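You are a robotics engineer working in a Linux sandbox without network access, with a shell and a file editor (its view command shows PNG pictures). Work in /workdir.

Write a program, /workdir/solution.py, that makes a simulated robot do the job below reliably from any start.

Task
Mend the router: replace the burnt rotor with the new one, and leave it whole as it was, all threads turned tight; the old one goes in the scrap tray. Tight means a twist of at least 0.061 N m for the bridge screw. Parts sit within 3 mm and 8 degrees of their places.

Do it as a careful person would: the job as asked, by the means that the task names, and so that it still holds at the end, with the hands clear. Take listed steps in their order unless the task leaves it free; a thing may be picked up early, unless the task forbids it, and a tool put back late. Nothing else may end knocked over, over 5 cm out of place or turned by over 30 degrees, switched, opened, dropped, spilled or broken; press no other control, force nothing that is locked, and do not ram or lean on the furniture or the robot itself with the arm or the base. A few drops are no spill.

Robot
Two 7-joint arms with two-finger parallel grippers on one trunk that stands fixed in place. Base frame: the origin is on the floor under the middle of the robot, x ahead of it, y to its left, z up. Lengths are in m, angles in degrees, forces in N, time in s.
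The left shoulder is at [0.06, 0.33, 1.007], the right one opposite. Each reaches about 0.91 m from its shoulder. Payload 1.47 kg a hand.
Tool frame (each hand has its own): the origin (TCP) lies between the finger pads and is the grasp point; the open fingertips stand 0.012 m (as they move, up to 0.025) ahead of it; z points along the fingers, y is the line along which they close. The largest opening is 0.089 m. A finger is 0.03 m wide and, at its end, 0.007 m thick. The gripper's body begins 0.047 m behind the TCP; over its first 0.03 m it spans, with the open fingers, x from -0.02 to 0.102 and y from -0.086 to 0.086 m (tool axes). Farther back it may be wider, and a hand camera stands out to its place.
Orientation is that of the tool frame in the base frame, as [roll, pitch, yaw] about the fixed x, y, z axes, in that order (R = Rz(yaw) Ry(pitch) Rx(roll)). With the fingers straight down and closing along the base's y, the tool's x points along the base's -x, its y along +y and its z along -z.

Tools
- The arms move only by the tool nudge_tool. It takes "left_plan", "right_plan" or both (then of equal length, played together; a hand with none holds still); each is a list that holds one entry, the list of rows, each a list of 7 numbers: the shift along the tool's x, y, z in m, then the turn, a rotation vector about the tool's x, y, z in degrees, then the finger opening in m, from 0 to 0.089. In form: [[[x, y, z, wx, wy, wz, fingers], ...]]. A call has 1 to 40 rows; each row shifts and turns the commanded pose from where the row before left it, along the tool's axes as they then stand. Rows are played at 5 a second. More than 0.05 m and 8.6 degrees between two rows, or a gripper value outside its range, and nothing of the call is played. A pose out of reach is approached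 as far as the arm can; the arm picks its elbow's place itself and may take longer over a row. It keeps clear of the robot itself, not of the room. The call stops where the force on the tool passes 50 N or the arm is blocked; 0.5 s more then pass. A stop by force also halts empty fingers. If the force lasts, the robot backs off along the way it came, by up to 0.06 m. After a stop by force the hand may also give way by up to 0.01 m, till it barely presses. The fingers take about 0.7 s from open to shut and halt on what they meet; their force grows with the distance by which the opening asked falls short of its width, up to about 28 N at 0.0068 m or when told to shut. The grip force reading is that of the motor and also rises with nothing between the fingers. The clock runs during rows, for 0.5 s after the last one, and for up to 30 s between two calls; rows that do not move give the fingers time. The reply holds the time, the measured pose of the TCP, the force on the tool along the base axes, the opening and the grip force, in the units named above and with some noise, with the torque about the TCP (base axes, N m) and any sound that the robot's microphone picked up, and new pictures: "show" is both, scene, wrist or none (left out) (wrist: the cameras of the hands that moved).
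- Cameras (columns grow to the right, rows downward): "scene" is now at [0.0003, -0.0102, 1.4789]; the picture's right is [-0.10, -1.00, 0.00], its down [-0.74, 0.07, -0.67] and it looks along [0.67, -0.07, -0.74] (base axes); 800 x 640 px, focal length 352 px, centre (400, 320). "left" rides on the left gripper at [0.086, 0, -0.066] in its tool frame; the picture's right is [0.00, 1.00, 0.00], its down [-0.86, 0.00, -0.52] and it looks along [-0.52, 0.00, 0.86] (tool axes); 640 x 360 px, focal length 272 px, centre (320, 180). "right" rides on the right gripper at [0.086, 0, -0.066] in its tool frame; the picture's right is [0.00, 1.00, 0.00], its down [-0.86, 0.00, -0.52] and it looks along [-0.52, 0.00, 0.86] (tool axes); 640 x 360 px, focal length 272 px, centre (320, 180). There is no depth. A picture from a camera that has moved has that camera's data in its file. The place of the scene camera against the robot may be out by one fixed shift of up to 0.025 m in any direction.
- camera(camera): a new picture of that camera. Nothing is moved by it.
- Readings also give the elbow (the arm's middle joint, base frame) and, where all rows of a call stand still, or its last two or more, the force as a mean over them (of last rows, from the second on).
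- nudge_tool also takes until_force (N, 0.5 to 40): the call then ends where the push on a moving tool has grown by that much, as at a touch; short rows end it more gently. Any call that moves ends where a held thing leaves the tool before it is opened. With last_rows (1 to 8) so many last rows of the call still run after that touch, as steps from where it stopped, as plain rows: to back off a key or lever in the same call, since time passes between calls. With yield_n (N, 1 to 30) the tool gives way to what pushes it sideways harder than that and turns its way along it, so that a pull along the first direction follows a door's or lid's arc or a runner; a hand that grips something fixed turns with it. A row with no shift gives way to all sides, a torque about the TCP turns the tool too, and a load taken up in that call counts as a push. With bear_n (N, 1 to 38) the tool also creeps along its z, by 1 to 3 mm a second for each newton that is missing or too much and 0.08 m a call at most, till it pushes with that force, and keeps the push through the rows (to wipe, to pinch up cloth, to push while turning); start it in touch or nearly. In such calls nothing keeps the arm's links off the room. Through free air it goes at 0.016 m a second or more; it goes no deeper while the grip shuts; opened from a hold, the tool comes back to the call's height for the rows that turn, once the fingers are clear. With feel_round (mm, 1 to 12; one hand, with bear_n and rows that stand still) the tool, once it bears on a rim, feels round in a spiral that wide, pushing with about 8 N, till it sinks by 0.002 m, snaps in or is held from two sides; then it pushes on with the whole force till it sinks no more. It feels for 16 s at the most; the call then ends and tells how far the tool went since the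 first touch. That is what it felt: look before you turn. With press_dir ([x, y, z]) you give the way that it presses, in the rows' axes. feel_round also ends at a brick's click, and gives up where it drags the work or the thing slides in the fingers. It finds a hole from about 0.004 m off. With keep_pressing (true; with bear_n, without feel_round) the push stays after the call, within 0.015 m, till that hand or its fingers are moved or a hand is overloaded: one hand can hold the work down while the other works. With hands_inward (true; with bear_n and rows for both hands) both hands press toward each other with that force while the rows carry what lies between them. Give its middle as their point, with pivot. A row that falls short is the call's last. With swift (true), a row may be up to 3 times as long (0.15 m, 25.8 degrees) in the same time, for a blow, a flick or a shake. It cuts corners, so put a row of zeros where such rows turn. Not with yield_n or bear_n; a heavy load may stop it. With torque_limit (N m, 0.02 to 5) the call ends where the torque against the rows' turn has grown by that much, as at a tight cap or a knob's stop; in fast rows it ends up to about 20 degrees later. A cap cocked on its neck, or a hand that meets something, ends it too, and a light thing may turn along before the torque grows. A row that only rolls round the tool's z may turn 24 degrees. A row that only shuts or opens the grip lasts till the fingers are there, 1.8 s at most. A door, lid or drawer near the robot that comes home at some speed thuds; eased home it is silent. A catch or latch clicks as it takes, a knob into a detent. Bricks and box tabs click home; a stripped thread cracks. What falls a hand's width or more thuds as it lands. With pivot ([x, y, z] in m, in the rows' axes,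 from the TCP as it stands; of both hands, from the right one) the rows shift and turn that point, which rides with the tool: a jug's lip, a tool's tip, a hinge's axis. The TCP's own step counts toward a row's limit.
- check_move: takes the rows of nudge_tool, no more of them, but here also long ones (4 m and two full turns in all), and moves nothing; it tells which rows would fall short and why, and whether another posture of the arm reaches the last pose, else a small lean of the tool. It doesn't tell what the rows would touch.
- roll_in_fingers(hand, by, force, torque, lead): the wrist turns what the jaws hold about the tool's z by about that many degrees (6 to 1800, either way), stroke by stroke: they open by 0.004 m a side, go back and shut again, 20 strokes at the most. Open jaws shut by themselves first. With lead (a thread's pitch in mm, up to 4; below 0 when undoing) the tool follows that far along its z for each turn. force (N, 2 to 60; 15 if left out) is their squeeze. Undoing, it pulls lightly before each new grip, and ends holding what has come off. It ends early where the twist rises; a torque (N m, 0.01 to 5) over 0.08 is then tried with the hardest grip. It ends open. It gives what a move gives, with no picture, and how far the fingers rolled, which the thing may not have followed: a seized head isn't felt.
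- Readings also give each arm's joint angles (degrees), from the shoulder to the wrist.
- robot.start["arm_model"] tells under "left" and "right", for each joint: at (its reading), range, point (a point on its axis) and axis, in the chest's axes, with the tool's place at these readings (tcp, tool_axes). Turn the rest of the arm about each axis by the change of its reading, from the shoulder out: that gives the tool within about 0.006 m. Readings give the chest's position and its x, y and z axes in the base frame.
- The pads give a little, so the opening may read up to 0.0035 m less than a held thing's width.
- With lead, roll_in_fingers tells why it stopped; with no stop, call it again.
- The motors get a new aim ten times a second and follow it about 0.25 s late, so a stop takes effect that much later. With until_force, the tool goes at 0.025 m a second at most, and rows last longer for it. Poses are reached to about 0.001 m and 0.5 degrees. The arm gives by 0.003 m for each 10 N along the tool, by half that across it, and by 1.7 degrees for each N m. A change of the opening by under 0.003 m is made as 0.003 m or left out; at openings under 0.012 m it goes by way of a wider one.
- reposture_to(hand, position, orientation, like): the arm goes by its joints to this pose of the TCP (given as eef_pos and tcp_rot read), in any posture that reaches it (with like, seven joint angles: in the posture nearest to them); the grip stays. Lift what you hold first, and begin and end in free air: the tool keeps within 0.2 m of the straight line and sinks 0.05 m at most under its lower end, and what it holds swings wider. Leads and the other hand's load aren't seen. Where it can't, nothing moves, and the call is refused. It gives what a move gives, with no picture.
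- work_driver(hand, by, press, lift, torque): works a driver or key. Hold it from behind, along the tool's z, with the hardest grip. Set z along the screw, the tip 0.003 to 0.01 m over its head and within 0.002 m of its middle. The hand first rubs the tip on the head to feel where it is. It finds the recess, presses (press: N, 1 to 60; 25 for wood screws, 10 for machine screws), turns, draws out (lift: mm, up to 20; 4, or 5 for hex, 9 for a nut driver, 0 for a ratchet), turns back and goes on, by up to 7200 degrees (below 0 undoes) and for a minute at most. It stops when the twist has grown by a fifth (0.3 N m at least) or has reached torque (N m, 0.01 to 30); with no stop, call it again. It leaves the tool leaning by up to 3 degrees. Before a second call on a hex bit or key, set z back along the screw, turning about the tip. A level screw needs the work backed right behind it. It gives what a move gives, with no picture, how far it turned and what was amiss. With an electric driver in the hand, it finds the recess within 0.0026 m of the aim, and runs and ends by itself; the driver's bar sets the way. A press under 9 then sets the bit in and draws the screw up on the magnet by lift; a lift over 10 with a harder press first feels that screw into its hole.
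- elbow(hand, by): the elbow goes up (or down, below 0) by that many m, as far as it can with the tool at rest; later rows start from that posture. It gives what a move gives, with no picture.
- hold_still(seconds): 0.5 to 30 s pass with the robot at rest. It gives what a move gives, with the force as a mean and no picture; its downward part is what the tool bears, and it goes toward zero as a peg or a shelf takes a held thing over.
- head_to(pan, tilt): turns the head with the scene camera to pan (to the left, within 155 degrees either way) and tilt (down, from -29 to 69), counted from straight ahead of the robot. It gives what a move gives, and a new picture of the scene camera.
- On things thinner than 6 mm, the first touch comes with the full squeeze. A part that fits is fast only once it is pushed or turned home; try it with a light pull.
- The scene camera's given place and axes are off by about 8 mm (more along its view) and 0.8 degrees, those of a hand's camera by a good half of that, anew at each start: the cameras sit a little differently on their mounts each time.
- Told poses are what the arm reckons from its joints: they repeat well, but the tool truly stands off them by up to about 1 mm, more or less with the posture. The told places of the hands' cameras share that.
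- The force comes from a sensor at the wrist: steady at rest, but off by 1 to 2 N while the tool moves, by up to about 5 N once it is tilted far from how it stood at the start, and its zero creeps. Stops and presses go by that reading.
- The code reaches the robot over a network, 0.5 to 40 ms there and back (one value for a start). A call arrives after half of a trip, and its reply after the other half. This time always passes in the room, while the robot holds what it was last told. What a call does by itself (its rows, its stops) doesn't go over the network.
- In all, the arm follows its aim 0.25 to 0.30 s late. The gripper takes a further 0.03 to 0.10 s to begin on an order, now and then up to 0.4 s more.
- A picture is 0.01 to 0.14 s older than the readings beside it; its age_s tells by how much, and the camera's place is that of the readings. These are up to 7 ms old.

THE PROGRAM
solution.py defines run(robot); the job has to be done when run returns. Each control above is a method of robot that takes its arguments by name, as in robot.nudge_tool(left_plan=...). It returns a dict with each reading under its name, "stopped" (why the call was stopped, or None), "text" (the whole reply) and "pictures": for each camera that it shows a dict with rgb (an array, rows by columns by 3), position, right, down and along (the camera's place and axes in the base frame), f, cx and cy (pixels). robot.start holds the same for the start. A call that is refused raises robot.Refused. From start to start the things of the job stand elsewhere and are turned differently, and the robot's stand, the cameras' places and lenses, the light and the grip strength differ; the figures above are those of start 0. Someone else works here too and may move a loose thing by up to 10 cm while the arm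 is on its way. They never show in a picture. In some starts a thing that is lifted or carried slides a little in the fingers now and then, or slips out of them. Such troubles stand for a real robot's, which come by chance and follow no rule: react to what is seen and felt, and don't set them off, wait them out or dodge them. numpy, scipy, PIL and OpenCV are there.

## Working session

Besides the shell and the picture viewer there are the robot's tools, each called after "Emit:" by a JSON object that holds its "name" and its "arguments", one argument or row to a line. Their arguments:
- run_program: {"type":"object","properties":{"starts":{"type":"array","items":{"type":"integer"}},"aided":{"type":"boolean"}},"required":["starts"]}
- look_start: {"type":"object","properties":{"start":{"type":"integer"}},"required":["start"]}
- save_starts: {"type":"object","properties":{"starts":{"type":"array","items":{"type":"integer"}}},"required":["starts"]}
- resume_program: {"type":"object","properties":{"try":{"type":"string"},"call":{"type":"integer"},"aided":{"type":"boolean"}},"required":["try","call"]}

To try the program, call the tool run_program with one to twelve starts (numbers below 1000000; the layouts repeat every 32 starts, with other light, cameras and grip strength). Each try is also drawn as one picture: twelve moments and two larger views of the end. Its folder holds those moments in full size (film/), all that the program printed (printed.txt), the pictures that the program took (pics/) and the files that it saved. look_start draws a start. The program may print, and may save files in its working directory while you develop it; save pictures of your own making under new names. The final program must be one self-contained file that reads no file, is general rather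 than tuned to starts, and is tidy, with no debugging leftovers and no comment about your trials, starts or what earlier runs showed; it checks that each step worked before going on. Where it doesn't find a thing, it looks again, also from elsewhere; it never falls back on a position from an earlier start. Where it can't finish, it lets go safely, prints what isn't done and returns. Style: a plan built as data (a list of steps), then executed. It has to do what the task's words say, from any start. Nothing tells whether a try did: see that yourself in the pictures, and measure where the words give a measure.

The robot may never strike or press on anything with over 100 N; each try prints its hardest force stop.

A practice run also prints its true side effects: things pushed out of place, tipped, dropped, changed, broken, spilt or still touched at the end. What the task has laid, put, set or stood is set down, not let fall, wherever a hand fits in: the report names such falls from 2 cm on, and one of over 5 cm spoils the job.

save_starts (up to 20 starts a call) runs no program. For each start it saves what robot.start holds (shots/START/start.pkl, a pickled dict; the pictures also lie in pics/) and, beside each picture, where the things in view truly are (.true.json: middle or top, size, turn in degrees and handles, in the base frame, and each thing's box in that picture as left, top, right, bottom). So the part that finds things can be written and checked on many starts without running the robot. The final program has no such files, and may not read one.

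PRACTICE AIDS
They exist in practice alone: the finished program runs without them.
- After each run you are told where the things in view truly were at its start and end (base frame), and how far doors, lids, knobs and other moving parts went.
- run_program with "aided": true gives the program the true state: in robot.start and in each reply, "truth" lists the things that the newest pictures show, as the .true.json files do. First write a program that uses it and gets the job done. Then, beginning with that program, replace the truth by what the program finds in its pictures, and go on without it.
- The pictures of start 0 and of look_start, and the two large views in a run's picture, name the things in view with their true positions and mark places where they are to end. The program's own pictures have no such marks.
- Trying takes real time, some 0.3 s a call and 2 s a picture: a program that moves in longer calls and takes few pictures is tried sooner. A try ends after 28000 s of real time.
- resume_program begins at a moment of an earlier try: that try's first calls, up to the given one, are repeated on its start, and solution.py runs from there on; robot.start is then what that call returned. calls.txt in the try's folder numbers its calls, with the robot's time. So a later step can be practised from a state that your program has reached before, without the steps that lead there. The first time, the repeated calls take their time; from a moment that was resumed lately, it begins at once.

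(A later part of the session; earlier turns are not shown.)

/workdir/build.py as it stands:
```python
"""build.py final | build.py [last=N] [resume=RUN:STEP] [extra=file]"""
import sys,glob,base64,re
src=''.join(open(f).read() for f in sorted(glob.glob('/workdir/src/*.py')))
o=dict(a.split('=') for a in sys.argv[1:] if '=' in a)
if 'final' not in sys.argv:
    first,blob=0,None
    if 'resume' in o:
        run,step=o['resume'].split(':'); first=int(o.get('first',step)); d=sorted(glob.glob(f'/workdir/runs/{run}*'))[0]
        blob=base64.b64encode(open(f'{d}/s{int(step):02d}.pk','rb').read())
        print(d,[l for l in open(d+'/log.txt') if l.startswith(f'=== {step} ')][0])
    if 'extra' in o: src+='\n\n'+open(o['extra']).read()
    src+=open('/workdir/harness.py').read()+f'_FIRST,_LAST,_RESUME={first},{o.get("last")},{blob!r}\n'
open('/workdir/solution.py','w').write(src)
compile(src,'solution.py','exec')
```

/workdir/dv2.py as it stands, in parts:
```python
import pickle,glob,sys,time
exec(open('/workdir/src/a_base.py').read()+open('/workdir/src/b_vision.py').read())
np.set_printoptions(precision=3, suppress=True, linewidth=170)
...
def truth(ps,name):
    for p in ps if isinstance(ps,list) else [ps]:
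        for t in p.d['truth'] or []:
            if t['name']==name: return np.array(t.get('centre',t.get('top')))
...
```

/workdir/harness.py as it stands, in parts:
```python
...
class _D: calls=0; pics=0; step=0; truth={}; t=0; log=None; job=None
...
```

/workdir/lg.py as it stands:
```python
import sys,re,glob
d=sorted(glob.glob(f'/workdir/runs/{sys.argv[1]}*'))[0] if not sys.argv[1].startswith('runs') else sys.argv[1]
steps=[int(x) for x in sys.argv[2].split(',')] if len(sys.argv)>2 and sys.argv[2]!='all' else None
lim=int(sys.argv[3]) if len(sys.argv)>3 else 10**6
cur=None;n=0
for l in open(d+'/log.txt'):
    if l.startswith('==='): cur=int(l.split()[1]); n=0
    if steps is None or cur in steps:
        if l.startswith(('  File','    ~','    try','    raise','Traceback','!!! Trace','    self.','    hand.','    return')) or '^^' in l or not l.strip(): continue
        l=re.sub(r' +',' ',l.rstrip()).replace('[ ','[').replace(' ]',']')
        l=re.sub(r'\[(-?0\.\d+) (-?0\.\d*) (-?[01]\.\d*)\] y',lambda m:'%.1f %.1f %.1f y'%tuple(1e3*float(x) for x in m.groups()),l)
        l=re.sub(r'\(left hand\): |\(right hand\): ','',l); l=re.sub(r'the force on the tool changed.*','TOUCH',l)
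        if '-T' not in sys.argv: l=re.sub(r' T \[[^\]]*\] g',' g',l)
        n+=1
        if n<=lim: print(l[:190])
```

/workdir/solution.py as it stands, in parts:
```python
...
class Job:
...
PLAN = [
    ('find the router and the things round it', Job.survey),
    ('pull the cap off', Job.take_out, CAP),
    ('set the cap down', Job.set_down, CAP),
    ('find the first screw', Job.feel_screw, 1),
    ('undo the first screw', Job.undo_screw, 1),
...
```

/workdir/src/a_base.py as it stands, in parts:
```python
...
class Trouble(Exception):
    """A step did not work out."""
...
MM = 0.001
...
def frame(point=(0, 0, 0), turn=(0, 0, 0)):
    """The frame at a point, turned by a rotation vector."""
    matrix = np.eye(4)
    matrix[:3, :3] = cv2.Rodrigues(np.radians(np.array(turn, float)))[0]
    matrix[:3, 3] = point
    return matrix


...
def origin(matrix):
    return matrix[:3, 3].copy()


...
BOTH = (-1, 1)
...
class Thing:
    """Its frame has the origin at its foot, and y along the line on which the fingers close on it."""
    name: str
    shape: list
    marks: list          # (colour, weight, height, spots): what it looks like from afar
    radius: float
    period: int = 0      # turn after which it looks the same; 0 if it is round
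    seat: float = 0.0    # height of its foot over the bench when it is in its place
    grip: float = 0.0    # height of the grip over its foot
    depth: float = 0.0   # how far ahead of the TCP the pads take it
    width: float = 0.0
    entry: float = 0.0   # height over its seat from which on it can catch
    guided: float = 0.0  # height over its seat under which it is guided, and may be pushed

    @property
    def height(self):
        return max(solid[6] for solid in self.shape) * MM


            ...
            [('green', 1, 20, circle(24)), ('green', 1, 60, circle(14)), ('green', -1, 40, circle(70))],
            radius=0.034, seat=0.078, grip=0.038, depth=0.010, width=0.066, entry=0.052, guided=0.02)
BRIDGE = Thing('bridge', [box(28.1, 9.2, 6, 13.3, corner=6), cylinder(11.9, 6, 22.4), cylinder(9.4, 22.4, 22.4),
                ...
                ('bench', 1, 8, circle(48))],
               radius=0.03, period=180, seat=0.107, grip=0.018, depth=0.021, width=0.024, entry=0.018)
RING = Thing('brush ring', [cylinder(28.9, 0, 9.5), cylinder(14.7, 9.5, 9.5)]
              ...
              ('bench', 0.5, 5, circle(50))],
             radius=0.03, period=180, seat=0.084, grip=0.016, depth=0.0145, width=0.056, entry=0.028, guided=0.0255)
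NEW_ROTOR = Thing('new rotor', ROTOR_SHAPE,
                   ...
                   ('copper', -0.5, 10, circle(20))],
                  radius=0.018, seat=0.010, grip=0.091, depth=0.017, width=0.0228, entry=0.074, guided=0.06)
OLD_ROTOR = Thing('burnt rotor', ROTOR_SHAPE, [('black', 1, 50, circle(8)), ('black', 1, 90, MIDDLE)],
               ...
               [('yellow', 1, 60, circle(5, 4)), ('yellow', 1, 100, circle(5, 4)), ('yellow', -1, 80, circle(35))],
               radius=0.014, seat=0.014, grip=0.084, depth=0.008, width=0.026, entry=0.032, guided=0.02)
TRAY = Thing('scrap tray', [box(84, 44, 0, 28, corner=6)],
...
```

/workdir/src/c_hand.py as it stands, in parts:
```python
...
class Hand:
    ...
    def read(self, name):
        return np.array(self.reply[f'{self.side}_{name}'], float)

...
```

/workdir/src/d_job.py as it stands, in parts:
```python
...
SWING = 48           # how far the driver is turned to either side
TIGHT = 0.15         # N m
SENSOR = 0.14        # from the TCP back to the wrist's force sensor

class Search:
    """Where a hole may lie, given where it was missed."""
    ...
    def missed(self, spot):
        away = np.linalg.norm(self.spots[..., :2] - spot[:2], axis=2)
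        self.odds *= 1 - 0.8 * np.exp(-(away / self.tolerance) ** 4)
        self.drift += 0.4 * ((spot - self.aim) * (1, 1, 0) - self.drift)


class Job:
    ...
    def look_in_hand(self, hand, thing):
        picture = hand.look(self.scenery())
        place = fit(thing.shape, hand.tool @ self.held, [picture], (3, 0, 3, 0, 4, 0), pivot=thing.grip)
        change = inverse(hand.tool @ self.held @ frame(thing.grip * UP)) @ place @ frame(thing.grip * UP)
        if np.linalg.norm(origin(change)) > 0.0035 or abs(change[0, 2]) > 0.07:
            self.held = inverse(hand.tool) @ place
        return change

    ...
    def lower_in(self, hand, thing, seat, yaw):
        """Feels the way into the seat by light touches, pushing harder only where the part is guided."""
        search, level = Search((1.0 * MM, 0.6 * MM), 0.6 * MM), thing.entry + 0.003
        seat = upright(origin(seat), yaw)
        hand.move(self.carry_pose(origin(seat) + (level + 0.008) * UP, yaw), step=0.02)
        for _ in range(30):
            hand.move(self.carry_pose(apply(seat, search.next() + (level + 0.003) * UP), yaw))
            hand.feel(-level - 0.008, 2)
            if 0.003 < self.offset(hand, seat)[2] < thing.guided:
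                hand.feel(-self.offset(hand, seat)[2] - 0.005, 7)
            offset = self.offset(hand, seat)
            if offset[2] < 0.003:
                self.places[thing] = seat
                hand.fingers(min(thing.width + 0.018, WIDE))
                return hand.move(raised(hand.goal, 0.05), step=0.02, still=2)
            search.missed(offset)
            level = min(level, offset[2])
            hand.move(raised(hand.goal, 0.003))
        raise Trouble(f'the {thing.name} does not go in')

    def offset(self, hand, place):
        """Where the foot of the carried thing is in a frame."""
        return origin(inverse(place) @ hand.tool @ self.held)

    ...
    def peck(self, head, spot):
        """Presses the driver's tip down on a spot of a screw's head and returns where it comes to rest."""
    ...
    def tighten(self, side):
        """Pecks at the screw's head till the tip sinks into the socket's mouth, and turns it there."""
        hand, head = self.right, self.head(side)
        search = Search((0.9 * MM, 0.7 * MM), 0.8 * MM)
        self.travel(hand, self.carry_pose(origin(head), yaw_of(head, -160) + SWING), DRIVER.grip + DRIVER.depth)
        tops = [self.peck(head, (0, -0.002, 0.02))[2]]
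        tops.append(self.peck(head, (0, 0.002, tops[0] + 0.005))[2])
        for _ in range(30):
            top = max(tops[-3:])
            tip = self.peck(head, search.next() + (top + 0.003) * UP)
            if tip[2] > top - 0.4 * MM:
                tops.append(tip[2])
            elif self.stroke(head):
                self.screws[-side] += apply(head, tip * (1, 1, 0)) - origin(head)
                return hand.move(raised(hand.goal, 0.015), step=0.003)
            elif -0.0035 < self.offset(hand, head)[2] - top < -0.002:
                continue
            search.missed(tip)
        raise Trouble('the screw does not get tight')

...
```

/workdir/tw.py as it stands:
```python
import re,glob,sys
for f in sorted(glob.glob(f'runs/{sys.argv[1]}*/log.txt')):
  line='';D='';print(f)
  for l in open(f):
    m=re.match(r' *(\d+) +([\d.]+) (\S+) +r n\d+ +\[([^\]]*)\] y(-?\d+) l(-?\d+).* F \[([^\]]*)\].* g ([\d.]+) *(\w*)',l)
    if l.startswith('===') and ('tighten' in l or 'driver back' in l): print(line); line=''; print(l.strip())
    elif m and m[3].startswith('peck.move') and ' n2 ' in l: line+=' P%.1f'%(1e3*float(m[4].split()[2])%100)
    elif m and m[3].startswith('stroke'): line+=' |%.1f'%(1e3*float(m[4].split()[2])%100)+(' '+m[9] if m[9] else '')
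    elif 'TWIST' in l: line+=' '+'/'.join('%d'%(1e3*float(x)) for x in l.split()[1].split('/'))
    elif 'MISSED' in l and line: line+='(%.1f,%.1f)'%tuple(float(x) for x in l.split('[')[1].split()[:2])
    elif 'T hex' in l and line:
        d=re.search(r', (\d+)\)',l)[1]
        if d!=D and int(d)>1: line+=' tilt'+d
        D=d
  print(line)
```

Emit:
{"name": "resume_program", "arguments": {
  "try": "026_start3",
  "call": 285,
  "aided": true
}}

```text
start 3: the program ran to its end; ended at 1013 s after 87 calls; force stops 0; side effects: none; picture: runs/034_start3/film.png
truly, at the start (base frame, m): new rotor middle [0.762, 0.309, 0.8], turned -72.0 degrees; router cap middle [0.699, 0.144, 0.856], turned -81.0 degrees; scrap tray inside top [0.576, -0.153, 0.744], turned -77.0 degrees
truly, at the end (base frame, m): new rotor middle [0.699, 0.144, 0.81], turned 155.0 degrees; brush ring middle [0.699, 0.144, 0.835], turned -80.0 degrees; bearing bridge middle [0.699, 0.144, 0.858], turned -81.0 degrees; bridge screw middle [0.702, 0.121, 0.854], turned 109.0 degrees; router cap middle [0.554, 0.224, 0.778], turned -81.0 degrees; burnt rotor middle [0.568, -0.14, 0.762], turned -168.0 degrees; scrap tray inside top [0.576, -0.153, 0.744], turned -77.0 degrees; large carton middle [0.161, -0.714, 0.768], turned -81.0 degrees
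end: t 1013.3 calls 372 pictures 2
```

```bash
cd /workdir && python tw.py 034; python lg.py 034 24 40
```

```text
runs/034_start3/log.txt

=== 22 tighten the first screw (call 293, t 868)
 P53.2 P53.3 P51.8 |51.8 -5/-9 |50.2 -4/-21 |50.1 6/6 |49.9 3/-55 |49.9 144/83 |49.9 211/155 |49.9
=== 23 tighten the second screw (call 311, t 907)
 P53.0 P53.0 P51.9 |52.0 9/1 |52.0 -9/-15 |51.6 13/-15 |50.0 -8/-43 |50.1 -17/-90 |50.0 0/-56 |49.9 124/56 |49.9 142/91 |50.0 235/120 |49.9
=== 24 put the driver back (call 332, t 949)

=== 24 put the driver back (call 332, t 949)
 333 951.0 travel.move r n9 776.7 -71.2 1000.9 y-144 l-50 e [0.4 -0.6 -0.3] F [1. 0.9 -0.7] g 0.0241
 T hex screwdriver [(0.783, -0.067, 0.967, -76.0, 0)]
 334 952.9 lower_in.move r n7 776.5 -71.3 885.2 y-144 l-50 e [0.2 -0.7 -0.] F [0.8 0.8 -0.6] g 0.0241
 T hex screwdriver [(0.783, -0.067, 0.851, -76.0, 0)]
 335 953.9 lower_in.move r n2 776.7 -71.2 881.1 y-144 l-50 e [0.4 -0.6 0.9] F [0.8 0.3 -0.8] g 0.0241
 T hex screwdriver [(0.783, -0.067, 0.847, -76.0, 0)]
 336 956.4 lower_in.feel r n40 776.6 -70.7 873.0 y-144 l-50 e [0.3 -0.1 35.8] F [1. 1. -0.3] g 0.0241 10 TOUCH
 T hex screwdriver [(0.783, -0.066, 0.839, -76.0, 0)]
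 MISSED [0.15 -0.1 30.78]
 337 957.4 lower_in.move r n2 776.7 -71.6 875.8 y-144 l-50 e [0.4 -1. -0.2] F [0.9 0.6 -0.7] g 0.0241
 T hex screwdriver [(0.783, -0.067, 0.842, -76.0, 0)]
 338 958.3 lower_in.move r n2 776.7 -70.9 875.8 y-144 l-50 e [-0.2 -0.6 -0.2] F [1.1 0.7 -0.6] g 0.0241
 T hex screwdriver [(0.783, -0.066, 0.842, -76.0, 0)]
 339 960.1 lower_in.feel r n39 776.8 -70.7 873.0 y-144 l-50 e [-0.1 -0.4 35.8] F [0.7 0.7 0.1] g 0.0241 6 TOUCH
 T hex screwdriver [(0.783, -0.066, 0.839, -76.0, 0)]
 MISSED [-0.01 0.02 30.78]
 340 961.1 lower_in.move r n2 776.7 -70.7 876.0 y-144 l-50 e [-0.2 -0.4 0.] F [1.1 0.7 -0.5] g 0.0241
 T hex screwdriver [(0.783, -0.066, 0.842, -76.0, 0)]
 341 962.0 lower_in.move r n2 777.5 -71.0 875.6 y-144 l-50 e [0.3 -1. -0.4] F [1. 0.7 -0.6] g 0.0241
 T hex screwdriver [(0.784, -0.066, 0.842, -76.0, 0)]
 342 963.5 lower_in.feel r n39 777.9 -70.8 874.1 y-144 l-50 e [0.7 -0.8 36.9] F [0.8 1. 0.] g 0.0241 5 TOUCH
 T hex screwdriver [(0.784, -0.066, 0.84, -76.0, 0)]
 MISSED [-0.84 0.75 31.88]
 343 964.4 lower_in.move r n2 777.8 -70.6 876.8 y-144 l-50 e [0.6 -0.6 -0.3] F [0.9 0.8 -0.7] g 0.0241
 T hex screwdriver [(0.784, -0.066, 0.843, -76.0, 0)]
 344 965.4 lower_in.move r n2 777.1 -69.9 875.5 y-144 l-50 e [0.2 -0.3 -0.5] F [1.1 0.6 -0.8] g 0.0241
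 T hex screwdriver [(0.783, -0.066, 0.842, -76.0, 0)]
 345 967.3 lower_in.feel r n39 776.8 -70.0 872.4 y-144 l-50 e [-0.1 -0.4 35.2] F [0.6 0.5 -0.2] g 0.0241 7 TOUCH
 T hex screwdriver [(0.783, -0.066, 0.839, -76.0, 0)]
 MISSED [-0.43 -0.54 30.18]
 346 968.2 lower_in.move r n2 776.8 -70.1 875.3 y-144 l-50 e [-0.1 -0.5 -0.1] F [1.4 0.6 -0.7] g 0.0241
 T hex screwdriver [(0.783, -0.066, 0.842, -76.0, 0)]
 347 969.2 lower_in.move r n2 775.9 -71.5 876.1 y-144 l-50 e [0.1 -0.7 0.7] F [1.1 0.8 -0.6] g 0.0241
 T hex screwdriver [(0.782, -0.067, 0.842, -76.0, 0)]
 348 971.0 lower_in.feel r n39 776.0 -70.8 872.1 y-144 l-50 e [0.2 0. 34.9] F [1.5 1.3 -1.] g 0.0241 7 TOUCH
 T hex screwdriver [(0.783, -0.066, 0.838, -76.0, 0)]
 MISSED [0.54 -0.37 29.89]
 349 972.0 lower_in.move r n2 776.0 -71.8 875.5 y-144 l-50 e [0.2 -1. 0.4] F [0.9 0.8 -0.5] g 0.0241
 T hex screwdriver [(0.783, -0.067, 0.842, -76.0, 0)]
```

```bash
cd /workdir && python lg.py 034 24 200 | grep -v "lower_in.move" | tail -42 | grep -v "T hex" | cut -c1-140; python lg.py 034 24 200 | grep "T hex" | tail -3; python lg.py 034 21 | cut -c1-150; ls runs/034_start3/pics | tail -3
```

```text
 MISSED [-0.43 -0.54 30.18]
 348 971.0 lower_in.feel r n39 776.0 -70.8 872.1 y-144 l-50 e [0.2 0. 34.9] F [1.5 1.3 -1.] g 0.0241 7 TOUCH
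 MISSED [0.54 -0.37 29.89]
 351 974.6 lower_in.feel r n38 776.0 -71.5 873.4 y-144 l-50 e [0. -0.1 36.2] F [1.2 1.2 0.4] g 0.0241 6 TOUCH
 MISSED [0.95 0.19 31.19]
 354 978.0 lower_in.feel r n38 777.4 -70.2 873.5 y-144 l-50 e [0. -0.2 36.3] F [1. 0.9 0.] g 0.0241 4 TOUCH
 MISSED [-0.79 -0.02 31.28]
 357 981.2 lower_in.feel r n38 777.7 -72.7 874.1 y-144 l-50 e [0.7 -1.4 36.9] F [1.1 1. 0.4] g 0.0241 4 TOUCH
 MISSED [0.3 2.26 31.89]
 360 984.7 lower_in.feel r n38 777.1 -71.4 873.8 y-144 l-50 e [0.4 -0.6 36.6] F [0.7 1. 0.3] g 0.0241 5 TOUCH
 MISSED [0.16 0.76 31.58]
 363 988.1 lower_in.feel r n38 777.6 -69.2 873.8 y-144 l-50 e [-0. -0.1 36.6] F [0.5 0.7 0.3] g 0.0241 5 TOUCH
 MISSED [-1.55 -0.71 31.58]
 366 995.1 lower_in.feel r n38 775.9 -70.8 854.0 y-144 l-50 e [0.7 -0. 16.8] F [1.6 1.8 -0.5] g 0.0241 23 TOUCH
 367 999.1 lower_in.feel r n17 775.8 -70.8 842.0 y-144 l-50 e [0.6 -0. 4.8] F [-0.4 1.8 5.4] g 0.0241
 368 1001.9 lower_in.fingers r n4 775.9 -70.6 842.1 y-144 l-50 e [0.7 0.2 4.9] F [1.2 0.8 0.] g 0.0441
 T bridge screw [(0.702, 0.121, 0.854, 109.0, 0)]
 picture p24_002.pkl
 371 1011.7 travel.move r n38 300.6 -460.0 949.5 y0 l0 e [0.6 -0. 0.3] F [1.1 -0.6 -0.1] g 0.0441
 372 1013.3 withdraw.move r n5 300.1 -460.2 1081.0 y0 l0 e [0.1 -0.2 1.] F [1.4 -0.3 -0.1] g 0.0441
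 T hex screwdriver [(0.782, -0.067, 0.841, -76.0, 0)]
 T hex screwdriver [(0.782, -0.066, 0.82, -76.0, 0)]
 T hex screwdriver [(0.782, -0.066, 0.808, -76.0, 0)]
=== 21 take the driver (call 285, t 0)
 286 850.0 travel.move l n32 300.3 379.7 949.7 y0 l0 e [0.3 -0.3 0.5] F [-0.1 -0.3 -0.3] g 0.0133
 287 851.6 withdraw.move l n5 300.2 379.4 1080.5 y0 l0 e [0.2 -0.6 0.5] F [-0.2 -0.1 -0.3] g 0.0133
 288 859.6 travel.move r n37 776.0 -70.4 948.9 y-143 l-50 e [-0.5 -0.1 -0.3] F [0.9 0.6 -0.2] g 0.0455
 T bridge screw [(0.695, 0.167, 0.854, 130.0, 0), (0.702, 0.121, 0.854, 121.0, 0)]
 picture p21_001.pkl
 290 860.8 grasp.move r n3 776.4 -70.8 872.2 y-143 l-50 e [-0.1 -0.5 0.] F [0.9 0.4 -0.1] g 0.0455
 291 863.4 grasp.feel r n10 776.6 -71.1 842.2 y-143 l-50 e [0.1 -0.8 0.] F [1. 0.5 -0.1] g 0.0455
 292 865.2 grasp.fingers r n4 776.4 -70.7 842.2 y-143 l-50 e [-0.1 -0.4 0.] F [0.8 0.8 0.] g 0.0248
 T hex screwdriver [(0.783, -0.066, 0.808, -81.0, 1)]
 293 868.3 take_driver.feel r n13 776.5 -70.5 879.2 y-143 l-50 e [0. -0.2 0.] F [0.7 0.6 -0.5] g 0.0248
 T hex screwdriver [(0.783, -0.066, 0.845, -81.0, 0)]
338_right.png
422_right.json
422_right.png
```

```bash
cd /workdir && cat > x3.py <<'EOF'
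TIGHT=1.5
_s=Job.stroke
def _st(self,head):
    r=_s(self,head); _D.n=getattr(_D,'n',0)+1; print(_D.truth['hex screwdriver'],_D.truth['bridge screw'],self.right.goal[3],self.right.read('opening'))
    if _D.n>1: raise Trouble('done')
    return r
Job.stroke=_st
PLAN[22]=PLAN[23]
EOF
python build.py resume=026_start0:21 last=23 extra=x3.py
```

```text
/workdir/runs/026_start0 === 21 pick up the cap (call 276, t 820)
```

Emit:
{"name": "resume_program", "arguments": {
  "try": "026_start0",
  "call": 276,
  "aided": true
}}

```text
start 0: the program ran to its end; ended at 980 s after 85 calls; force stops 0; side effects: rt driver is still touched; picture: runs/035_start0/film.png
truly, at the start (base frame, m): new rotor middle [0.631, 0.18, 0.8], turned 177.0 degrees; router cap middle [0.649, -0.006, 0.856], turned -81.0 degrees; scrap tray inside top [0.553, -0.302, 0.744], turned -63.0 degrees; scrap tray middle [0.553, -0.302, 0.754], turned -63.0 degrees
truly, at the end (base frame, m): new rotor middle [0.649, -0.006, 0.81], turned 177.0 degrees; brush ring middle [0.648, -0.006, 0.835], turned -81.0 degrees; bearing bridge middle [0.649, -0.006, 0.858], turned -81.0 degrees; bridge screw middle [0.645, 0.017, 0.854], turned 135.0 degrees; bridge screw middle [0.652, -0.029, 0.854], turned 75.0 degrees; router cap middle [0.504, 0.074, 0.778], turned -81.0 degrees; burnt rotor middle [0.552, -0.297, 0.762], turned 28.0 degrees; scrap tray inside top [0.553, -0.302, 0.744], turned -63.0 degrees; hex screwdriver middle [0.652, -0.029, 0.916], turned -111.0 degrees; leaflet middle [0.927, 0.133, 0.873], turned -66.0 degrees; scrap tray middle [0.553, -0.302, 0.754], turned -63.0 degrees
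[(0.651, -0.028, 0.919, -124.0, 0)] [(0.652, -0.029, 0.854, 130.0, 0)] -193.17028412216132 0.0245
[(0.652, -0.029, 0.916, -111.0, 0)] [(0.652, -0.029, 0.854, 75.0, 0)] -193.17028412216132 0.0256
!!! step 22 tighten the second screw t 979.6 Trouble('done')
Could not tighten the second screw: done.
end: t 979.6 calls 361 pictures 1
```

```bash
cd /workdir && python tw.py 035;  grep "T hex" runs/035*/log.txt | sed 's/.*, \(-\?[0-9]*\)\.0, \([0-9]*\))\]/\1,\2/' | tr '\n' ' '
```

```text
runs/035_start0/log.txt

=== 22 tighten the second screw (call 284, t 845)
 P56.1 P55.1 P56.3(0.4,-1.0) P56.2(-0.1,-0.8) P56.3(0.4,-0.1) P56.5(-0.6,-0.3) P56.1 |56.2 0/12 |56.2 -1/-16 |56.2 4/-15 |56.4 2/-6 |56.4 12/4 |56.3 4/3 |56.3 4/17 |56.3 7/8 |56.5 7/24 |56.5 12/-2 |56.6 8/8 |56.8 3/2 |56.8 5/2 |56.8 8/34 |56.6 2/22 |56.7 0/5 |56.2(-0.4,0.9) P56.2(1.1,0.5) P56.4(-1.5,0.0) P56.4(1.6,-0.1) P56.5(0.1,0.4) P56.4(-1.2,-1.1) P56.2(-1.0,1.0) P55.2 |55.0 5/17 |53.2 6/20 |53.2 8/15 |53.2 24/35 |53.3 226/221 |53.4 235/246 |53.6 303/304 |53.6 337/339 |53.7 361/369 |53.4 386/382 |53.5 459/457 |53.7 483/472 |53.7 508/499 |53.8 618/596 |53.6 488/479 |53.5 452/455 |53.5
-81,0 -81,0 -81,0 -33,0 -33,0 -33,0 -34,0 -34,0 -34,0 -34,0 -34,0 -34,0 -34,0 -34,0 -34,0 -34,0 -34,0 -34,0 -40,0 -46,0 -52,0 -58,0 -64,0 -70,0 -76,0 -82,0 -88,0 -94,0 -100,0 -106,0 -112,0 -118,0 -124,0 -130,0 -124,0 -34,1 -34,0 -34,0 -34,0 -34,0 -34,0 -34,0 -34,0 -34,0 -34,0 -34,0 -34,0 -34,0 -34,0 -34,0 -34,0 -40,0 -46,0 -52,0 -58,0 -64,0 -70,0 -76,0 -82,0 -88,0 -93,0 -99,0 -104,0 -110,0 -114,0 -116,0 -111,0 
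```

```bash
cd /workdir && python - <<'EOF'
s=open('src/d_job.py').read()
s=s.replace("search = Search((0.9 * MM, 0.7 * MM), 0.8 * MM)","search = Search((1.1 * MM, 1.1 * MM), 0.75 * MM)")
s=s.replace("""        tops = [self.peck(head, (0, -0.002, 0.02))[2]]
        tops.append(self.peck(head, (0, 0.002, tops[0] + 0.005))[2])
""","""        low, high = sorted((self.peck(head, (0, 0.002 * i, 0.02)) for i in BOTH), key=lambda tip: tip[2])
        if SUNK < high[2] - low[2] < 0.0033:
            head = head @ frame(low * (1, 1, 0))
        tops = [high[2]]
""").replace("tip[2] > top - 0.4 * MM","tip[2] > top - SUNK").replace("- origin(head)\n","- origin(self.head(side))\n")
s=s.replace("TIGHT = 0.15 ","TIGHT = 0.16 ").replace("SENSOR = 0.14 ","SUNK = 0.00055       # a tip that lies so much under a screw's top is in its socket's mouth\nSENSOR = 0.14 ")
s=s.replace("if offset[2] < 0.003:","if offset[2] < thing.home:")
s=s.replace("""            search.missed(offset)
""","""            if hand is self.left:
                self.look_in_hand(hand, thing)
            search.missed(offset)
""")
open('src/d_job.py','w').write(s)
s=open('src/a_base.py').read()
s=s.replace("and may be pushed\n","and may be pushed\n    home: float = 0.003  # height over its seat under which nothing else can stop it\n")
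s=s.replace("grip=0.038, depth=0.010, width=0.066, entry=0.052, guided=0.02)","grip=0.030, depth=0.010, width=0.066, entry=0.052, guided=0.02,\n            home=0.015)")
s=s.replace("grip=0.018, depth=0.021, width=0.024","grip=0.014, depth=0.016, width=0.024")
s=s.replace("entry=0.028, guided=0.0255)","entry=0.028, guided=0.0255,\n             home=0.008)")
s=s.replace("entry=0.074, guided=0.06)","entry=0.074, guided=0.06, home=0.007)")
s=s.replace("entry=0.032, guided=0.02)","entry=0.032, guided=0.04,\n               home=0.015)")
open('src/a_base.py','w').write(s)
EOF
python build.py; grep -n "T bridge screw\|T bearing" runs/024_start21/log.txt | tail -4
```

```text
326:        T bearing bridge [(0.468, 0.208, 0.771, -82.0, 1)]
327:        T bridge screw [(0.465, 0.231, 0.767, 161.0, 1), (0.471, 0.186, 0.767, 159.0, 1)]
330:        T bearing bridge [(0.474, 0.209, 0.751, -80.0, 76)]
331:        T bridge screw [(0.472, 0.231, 0.75, 136.0, 76), (0.481, 0.186, 0.749, 107.0, 76)]
```

Emit:
{"name": "run_program", "arguments": {
  "starts": [36,37,38,42,45,47,48,50,51,52,54,55],
  "aided": true
}}

```text
start 36: the program ran to its end; ended at 247 s after 73 calls; force stops 0; side effects: none; picture: runs/036_start36/film.png
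truly, at the start (base frame, m): new rotor middle [0.699, 0.368, 0.8], turned -123.0 degrees; router cap middle [0.699, 0.144, 0.856], turned -81.0 degrees; scrap tray inside top [0.621, -0.109, 0.744], turned -71.0 degrees
truly, at the end (base frame, m): new rotor middle [0.699, 0.368, 0.8], turned -123.0 degrees; brush ring middle [0.698, 0.144, 0.835], turned -81.0 degrees; bearing bridge middle [0.699, 0.144, 0.858], turned -81.0 degrees; router cap middle [0.554, 0.224, 0.778], turned -81.0 degrees; burnt rotor middle [0.699, 0.144, 0.81], turned -81.0 degrees; scrap tray inside top [0.621, -0.109, 0.744], turned -71.0 degrees; leaflet middle [0.908, 0.326, 0.873], turned -72.0 degrees; hex screwdriver middle [0.782, -0.065, 0.808], turned -81.0 degrees; scrap tray middle [0.621, -0.109, 0.754], turned -71.0 degrees; large carton middle [0.161, -0.714, 0.768], turned -81.0 degrees
!!! step 4 undo the first screw t 247.2 Trouble('the screw does not come out')
Could not undo the first screw: the screw does not come out.
end: t 247.2 calls 73 pictures 9

start 37: the program ran to its end; ended at 760 s after 233 calls; force stops 0; side effects: rt screw1 is still touched; picture: runs/036_start37/film.png
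truly, at the start (base frame, m): new rotor middle [0.662, -0.008, 0.8], turned -144.0 degrees; router cap middle [0.549, -0.006, 0.856], turned -81.0 degrees; scrap tray inside top [0.466, -0.197, 0.744], turned -111.0 degrees; scrap tray middle [0.466, -0.197, 0.754], turned -111.0 degrees; hex screwdriver middle [0.632, -0.216, 0.808], turned -81.0 degrees
truly, at the end (base frame, m): new rotor middle [0.548, -0.006, 0.81], turned -88.0 degrees; brush ring middle [0.549, -0.006, 0.835], turned -81.0 degrees; bearing bridge middle [0.548, -0.007, 0.858], turned -81.0 degrees; bridge screw middle [0.545, 0.017, 0.854], turned 102.0 degrees; bridge screw middle [0.552, -0.029, 0.854], turned 129.0 degrees; router cap middle [0.4, 0.054, 0.778], turned -81.0 degrees; burnt rotor middle [0.466, -0.216, 0.762], turned -18.0 degrees; scrap tray inside top [0.465, -0.199, 0.744], turned -111.0 degrees; hex screwdriver middle [0.632, -0.216, 0.808], turned -81.0 degrees; scrap tray middle [0.465, -0.199, 0.754], turned -111.0 degrees; leaflet middle [0.897, -0.033, 0.873], turned -69.0 degrees
!!! step 20 run the second screw in t 760.0 Dropped('stopped in row 25 (left hand): the held thing left the tool; the commanded pose is now the measured one')
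Could not run the second screw in: stopped in row 25 (left hand): the held thing left the tool; the commanded pose is now the measured one.
end: t 760.0 calls 233 pictures 31

start 38: the program ran to its end; ended at 470 s after 159 calls; force stops 0; side effects: none; picture: runs/036_start38/film.png
truly, at the start (base frame, m): new rotor middle [0.582, 0.232, 0.8], turned -122.0 degrees; router cap middle [0.649, -0.006, 0.856], turned -81.0 degrees; scrap tray inside top [0.51, -0.213, 0.744], turned -72.0 degrees; scrap tray middle [0.51, -0.213, 0.754], turned -72.0 degrees
truly, at the end (base frame, m): new rotor middle [0.649, -0.006, 0.81], turned -121.0 degrees; brush ring middle [0.411, 0.167, 0.751], turned -80.0 degrees; bearing bridge middle [0.472, -0.03, 0.751], turned -82.0 degrees; bridge screw middle [0.468, -0.007, 0.75], turned 160.0 degrees; bridge screw middle [0.475, -0.053, 0.75], turned 152.0 degrees; router cap middle [0.504, 0.074, 0.778], turned -81.0 degrees; burnt rotor middle [0.499, -0.212, 0.762], turned -163.0 degrees; scrap tray inside top [0.51, -0.213, 0.744], turned -72.0 degrees; scrap tray middle [0.51, -0.213, 0.754], turned -72.0 degrees
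!!! step 15 pick up the brush ring t 469.5 Trouble('the brush ring is not to be seen')
Could not pick up the brush ring: the brush ring is not to be seen.
end: t 469.5 calls 159 pictures 24

start 42: the program ran to its end; ended at 997 s after 329 calls; force stops 0; side effects: none; picture: runs/036_start42/film.png
truly, at the start (base frame, m): new rotor middle [0.453, 0.293, 0.8], turned -13.0 degrees; router cap middle [0.549, 0.044, 0.856], turned -81.0 degrees; scrap tray inside top [0.467, -0.169, 0.744], turned -70.0 degrees; scrap tray middle [0.467, -0.169, 0.754], turned -70.0 degrees; hex screwdriver middle [0.632, -0.166, 0.808], turned -81.0 degrees
truly, at the end (base frame, m): router cap middle [0.549, 0.044, 0.856], turned -81.0 degrees; burnt rotor middle [0.475, -0.188, 0.762], turned 20.0 degrees; scrap tray inside top [0.469, -0.173, 0.744], turned -70.0 degrees
end: t 996.8 calls 329 pictures 36

start 45: the program ran to its end; ended at 391 s after 125 calls; force stops 0; side effects: none; picture: runs/036_start45/film.png
truly, at the start (base frame, m): new rotor middle [0.553, 0.067, 0.8], turned -163.0 degrees; router cap middle [0.649, -0.006, 0.856], turned -81.0 degrees; scrap tray inside top [0.571, -0.226, 0.744], turned -108.0 degrees; scrap tray middle [0.571, -0.226, 0.754], turned -108.0 degrees
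truly, at the end (base frame, m): new rotor middle [0.553, 0.067, 0.8], turned -163.0 degrees; brush ring middle [0.589, 0.194, 0.751], turned -81.0 degrees; bearing bridge middle [0.489, -0.01, 0.751], turned -81.0 degrees; bridge screw middle [0.485, 0.014, 0.75], turned 167.0 degrees; bridge screw middle [0.492, -0.033, 0.75], turned 155.0 degrees; router cap middle [0.473, 0.126, 0.778], turned -81.0 degrees; burnt rotor middle [0.649, -0.007, 0.81], turned -85.0 degrees; scrap tray inside top [0.571, -0.226, 0.744], turned -108.0 degrees; hex screwdriver middle [0.732, -0.216, 0.808], turned -81.0 degrees; leaflet middle [0.859, 0.137, 0.873], turned -76.0 degrees; scrap tray middle [0.571, -0.226, 0.754], turned -108.0 degrees
!!! step 11 draw the burnt rotor out t 390.7 Dropped('stopped in row 8 (left hand): the held thing left the tool; the commanded pose is now the measured one')
Could not draw the burnt rotor out: stopped in row 8 (left hand): the held thing left the tool; the commanded pose is now the measured one.
end: t 390.7 calls 125 pictures 15

start 47: the program ran to its end; ended at 1000 s after 337 calls; force stops 0; side effects: none; picture: runs/036_start47/film.png
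truly, at the start (base frame, m): new rotor middle [0.48, 0.246, 0.8], turned 160.0 degrees; router cap middle [0.549, 0.094, 0.856], turned -81.0 degrees; scrap tray inside top [0.463, -0.138, 0.744], turned -50.0 degrees; scrap tray middle [0.463, -0.138, 0.754], turned -50.0 degrees; hex screwdriver middle [0.632, -0.115, 0.808], turned -81.0 degrees
truly, at the end (base frame, m): router cap middle [0.549, 0.094, 0.856], turned -81.0 degrees; burnt rotor middle [0.488, -0.166, 0.766], turned 113.0 degrees; scrap tray inside top [0.463, -0.138, 0.744], turned -50.0 degrees
end: t 1000.5 calls 337 pictures 41

start 48: the program ran to its end; ended at 393 s after 125 calls; force stops 1, the hardest at 50 N; side effects: rt burnt is still touched; picture: runs/036_start48/film.png
truly, at the start (base frame, m): new rotor middle [0.775, 0.088, 0.8], turned -48.0 degrees; router cap middle [0.649, 0.044, 0.856], turned -81.0 degrees; scrap tray inside top [0.549, -0.183, 0.744], turned -72.0 degrees; scrap tray middle [0.549, -0.183, 0.754], turned -72.0 degrees
truly, at the end (base frame, m): new rotor middle [0.775, 0.088, 0.8], turned -48.0 degrees; brush ring middle [0.497, 0.012, 0.751], turned -81.0 degrees; bearing bridge middle [0.561, 0.212, 0.751], turned -81.0 degrees; bridge screw middle [0.565, 0.19, 0.75], turned 160.0 degrees; router cap middle [0.504, 0.121, 0.778], turned -82.0 degrees; burnt rotor middle [0.648, 0.044, 0.818], turned -82.0 degrees; scrap tray inside top [0.549, -0.183, 0.744], turned -72.0 degrees; hex screwdriver middle [0.732, -0.166, 0.808], turned -81.0 degrees; scrap tray middle [0.549, -0.183, 0.754], turned -72.0 degrees; leaflet middle [0.988, 0.154, 0.873], turned -89.0 degrees
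!!! step 11 draw the burnt rotor out t 393.1 Trouble('stopped in row 4 (left hand): the force on the tool passed its limit at 50 N (the readings are from after the stop); the commanded pose is no
Could not draw the burnt rotor out: stopped in row 4 (left hand): the force on the tool passed its limit at 50 N (the readings are from after the stop); the commanded pose is now the measured one.
end: t 393.1 calls 125 pictures 15

start 50: the program ran to its end; ended at 406 s after 131 calls; force stops 0; side effects: rt burnt is still touched; picture: runs/036_start50/film.png
truly, at the start (base frame, m): new rotor middle [0.537, 0.064, 0.8], turned 91.0 degrees; router cap middle [0.599, -0.006, 0.856], turned -81.0 degrees; scrap tray inside top [0.486, -0.323, 0.744], turned -75.0 degrees; scrap tray middle [0.486, -0.323, 0.754], turned -75.0 degrees; hex screwdriver middle [0.682, -0.216, 0.808], turned -81.0 degrees
truly, at the end (base frame, m): new rotor middle [0.537, 0.064, 0.8], turned 91.0 degrees; bearing bridge middle [0.427, 0.003, 0.751], turned -81.0 degrees; bridge screw middle [0.43, -0.02, 0.75], turned 153.0 degrees; router cap middle [0.443, 0.11, 0.778], turned -81.0 degrees; burnt rotor middle [0.493, -0.345, 0.804], turned -82.0 degrees; scrap tray inside top [0.486, -0.323, 0.744], turned -75.0 degrees; scrap tray middle [0.486, -0.323, 0.754], turned -75.0 degrees; hex screwdriver middle [0.682, -0.216, 0.808], turned -81.0 degrees
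!!! step 12 lay the burnt rotor in the tray t 405.7 Trouble('the left hand fell short of its goal')
Could not lay the burnt rotor in the tray: the left hand fell short of its goal.
end: t 405.7 calls 131 pictures 17

start 51: the program ran to its end; ended at 999 s after 319 calls; force stops 0; side effects: none; picture: runs/036_start51/film.png
truly, at the start (base frame, m): new rotor middle [0.74, 0.065, 0.8], turned 47.0 degrees; router cap middle [0.649, 0.044, 0.856], turned -81.0 degrees; scrap tray inside top [0.583, -0.256, 0.744], turned -84.0 degrees
truly, at the end (base frame, m): router cap middle [0.649, 0.044, 0.857], turned -81.0 degrees; burnt rotor middle [0.587, -0.25, 0.761], turned 7.0 degrees; scrap tray inside top [0.583, -0.256, 0.744], turned -84.0 degrees
end: t 999.0 calls 319 pictures 37

start 52: the program ran to its end; ended at 994 s after 361 calls; force stops 0; side effects: none; picture: runs/036_start52/film.png
truly, at the start (base frame, m): new rotor middle [0.503, 0.125, 0.8], turned -173.0 degrees; router cap middle [0.549, -0.006, 0.856], turned -81.0 degrees; scrap tray inside top [0.473, -0.278, 0.744], turned -89.0 degrees; hex screwdriver middle [0.632, -0.216, 0.808], turned -81.0 degrees; scrap tray middle [0.473, -0.278, 0.754], turned -89.0 degrees
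truly, at the end (base frame, m): router cap middle [0.549, -0.006, 0.856], turned -82.0 degrees; burnt rotor middle [0.474, -0.272, 0.762], turned 2.0 degrees; scrap tray inside top [0.473, -0.278, 0.744], turned -89.0 degrees; scrap tray middle [0.473, -0.278, 0.754], turned -89.0 degrees
end: t 994.3 calls 361 pictures 49

start 54: the program ran to its end; ended at 370 s after 110 calls; force stops 0; side effects: rt burnt is still touched; picture: runs/036_start54/film.png
truly, at the start (base frame, m): new rotor middle [0.64, -0.047, 0.8], turned 1.0 degrees; router cap middle [0.548, -0.056, 0.856], turned -81.0 degrees; scrap tray inside top [0.458, -0.229, 0.744], turned -103.0 degrees; hex screwdriver middle [0.632, -0.266, 0.808], turned -81.0 degrees; scrap tray middle [0.458, -0.229, 0.754], turned -103.0 degrees
truly, at the end (base frame, m): new rotor middle [0.64, -0.047, 0.8], turned 1.0 degrees; brush ring middle [0.549, -0.056, 0.835], turned -81.0 degrees; bearing bridge middle [0.465, 0.088, 0.751], turned -81.0 degrees; bridge screw middle [0.46, 0.111, 0.75], turned 155.0 degrees; bridge screw middle [0.467, 0.065, 0.75], turned 165.0 degrees; router cap middle [0.405, -0.005, 0.778], turned -81.0 degrees; burnt rotor middle [0.549, -0.056, 0.81], turned -81.0 degrees; scrap tray inside top [0.458, -0.229, 0.744], turned -103.0 degrees; hex screwdriver middle [0.632, -0.266, 0.808], turned -81.0 degrees; scrap tray middle [0.458, -0.229, 0.754], turned -103.0 degrees; leaflet middle [0.871, 0.059, 0.873], turned -82.0 degrees
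!!! step 9 lift the brush ring off t 369.6 Dropped('stopped in row 5 (left hand): the held thing left the tool; the commanded pose is now the measured one')
Could not lift the brush ring off: stopped in row 5 (left hand): the held thing left the tool; the commanded pose is now the measured one.
end: t 369.6 calls 110 pictures 12

start 55: the program ran to its end; ended at 469 s after 159 calls; force stops 0; side effects: none; picture: runs/036_start55/film.png
truly, at the start (base frame, m): new rotor middle [0.49, 0.07, 0.8], turned 67.0 degrees; router cap middle [0.649, 0.044, 0.856], turned -81.0 degrees; scrap tray inside top [0.588, -0.2, 0.744], turned -71.0 degrees
truly, at the end (base frame, m): new rotor middle [0.648, 0.044, 0.81], turned 67.0 degrees; brush ring middle [0.487, -0.087, 0.751], turned -83.0 degrees; bearing bridge middle [0.441, 0.221, 0.751], turned -81.0 degrees; router cap middle [0.549, 0.165, 0.778], turned -81.0 degrees; burnt rotor middle [0.586, -0.195, 0.761], turned -162.0 degrees; scrap tray inside top [0.588, -0.2, 0.744], turned -71.0 degrees; scrap tray middle [0.588, -0.2, 0.754], turned -71.0 degrees; hex screwdriver middle [0.732, -0.165, 0.808], turned -81.0 degrees; leaflet middle [0.921, 0.112, 0.873], turned -70.0 degrees
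!!! step 15 pick up the brush ring t 468.6 Trouble('the brush ring is not to be seen')
Could not pick up the brush ring: the brush ring is not to be seen.
end: t 468.6 calls 159 pictures 24
```

```bash
cd /workdir; python sl.py 036; python tw.py 036 | grep -v "^===\|^$" | cut -c1-260
```

```text
036_start36 holds 1 last step 4
036_start37 holds 8 last step 20
     burnt rotor step 12 call 132 _run_code.scrap d [-8.1 -1.1  1.7] tilt 1.0->18.0
     MOVED burnt rotor step 12 call 133 [ 0.475 -0.173  0.802 69.    18.   ] -> [  0.466  -0.216   0.762 -18.     90.   ]
     DROP step 20 call 233 t 760.0
036_start38 holds 5 last step 15
     burnt rotor step 12 call 132 _run_code.scrap d [-16.9  -0.7  14.7] tilt 15.0->67.0
     MOVED brush ring step 15 call 158 [  0.445   0.205   0.751 -81.      0.   ] -> [  0.411   0.167   0.751 -80.      0.   ]
036_start42 holds 9 last step 28
     burnt rotor step 12 call 132 _run_code.scrap d [-7.7 -0.1  1. ] tilt 1.0->16.0
     MOVED burnt rotor step 12 call 133 [  0.457  -0.143   0.802 110.     16.   ] -> [ 0.475 -0.188  0.762 20.    90.   ]
036_start45 holds 3 last step 11
     DROP step 11 call 125 t 390.7
036_start47 holds 10 last step 28
     burnt rotor step 12 call 132 _run_code.scrap d [-7.6 -0.   2.1] tilt 0.0->19.0
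     MOVED burnt rotor step 12 call 133 [ 4.46e-01 -1.19e-01  8.02e-01  1.30e+02  1.90e+01] -> [  0.488  -0.166   0.766 113.     82.   ]
036_start48 holds 3 last step 11
     router cap step 2 call 22 travel.move d [-0.2  0.2 -3.6] tilt 0.0->0.0
036_start50 holds 3 last step 12
     MOVED burnt rotor step 11 call 126 [ 5.99e-01 -6.00e-03  8.10e-01 -8.10e+01  1.00e+00] -> [ 5.98e-01 -6.00e-03  9.34e-01 -8.20e+01  0.00e+00]
     MOVED burnt rotor step 12 call 128 [ 5.98e-01 -6.00e-03  9.34e-01 -8.20e+01  0.00e+00] -> [  0.494  -0.348   0.937 -79.     10.   ]
036_start51 holds 10 last step 28
     burnt rotor step 12 call 132 _run_code.scrap d [-15.4   0.6  21.4] tilt 27.0->90.0
     new rotor step 18 call 191 lower_in.feel d [-0.5 -0.6  6.6] tilt 1.0->1.0
036_start52 holds 10 last step 28
     router cap step 1 call 20 travel.move d [ 0.   0.2 -5. ] tilt 0.0->0.0
     burnt rotor step 12 call 132 _run_code.scrap d [-14.    0.2  19. ] tilt 28.0->84.0
     hex screwdriver step 22 call 292 travel.move d [ 0.2  0.2 -3.7] tilt 0.0->0.0
036_start54 holds 2 last step 9
     DROP step 9 call 110 t 369.6
036_start55 holds 5 last step 15
     burnt rotor step 12 call 132 _run_code.scrap d [-16.8  -0.2  22. ] tilt 25.0->90.0
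     MOVED brush ring step 15 call 158 [ 5.05e-01 -2.00e-02  7.51e-01 -8.10e+01  0.00e+00] -> [  0.487  -0.087   0.751 -83.      0.   ]
runs/036_start36/log.txt
runs/036_start37/log.txt
runs/036_start38/log.txt
runs/036_start42/log.txt
 P56.9 P57.1 P56.9(-0.4,0.6) P57.0(-0.5,-0.1) P57.0(0.7,-0.2) P57.0(0.5,-1.2) P56.9(0.0,0.8) P57.1(-0.8,-1.1) P55.8 |55.9 14/11 |55.9 10/15 |55.9 1/2 |55.9 8/6 |55.8 -6/1 |55.7 -12/1 |53.9 -2/-10 |53.9 4/27 |54.0 13/23 |54.2 165/188 |54.2
 P57.0 P56.9 P56.2 |54.4 16/23 |54.1 12/-6 |54.1 19/14 |54.0 222/208 |54.0
runs/036_start45/log.txt
runs/036_start47/log.txt
 P57.2 P57.3 P57.2(-0.4,-0.8) P56.5 |56.1 -19/-19 |54.3 -14/-4 |54.3 -2/4 |54.3 36/45 |54.2 49/68 |54.1 111/154 |54.0 165/212 |54.1
 P57.1 P57.4 P56.2 |56.1 -2/10 |56.0 -5/-4 |56.0 -5/13 |56.2 4/27 |56.1 -12/3 |54.6 -4/44 |54.2 5/35 |54.2 -3/17 |54.2 149/170 |54.1 169/168 |54.2
runs/036_start48/log.txt
runs/036_start50/log.txt
runs/036_start51/log.txt
 P55.3 P55.4 P54.8 |54.2 4/8 |54.2 4/16 |54.2 8/1 |54.1 14/14 |54.0 14/14 |52.3 5/13 |52.3 0/-5 |52.3 23/15 |52.1 130/139 |52.0 198/198 |52.0
 P55.2 P55.5 P54.2 |54.1 7/-4 |53.9 7/-16 |52.3 1/-11 |52.1 3/-22 |52.1 9/-9 |52.1 147/132 |52.1 191/190 |52.1
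runs/036_start52/log.txt
 P60.4 P60.1 P58.8 |57.2 18/46 |57.2 31/32 |57.2 282/251 |57.3
 P61.6 P61.6 P61.4(0.2,0.7) P60.6 |60.4 13/18 |60.5 9/7 |58.8 12/31 |58.7 17/23 |58.7 45/61 |58.5 235/219 |58.8
runs/036_start54/log.txt
runs/036_start55/log.txt
```

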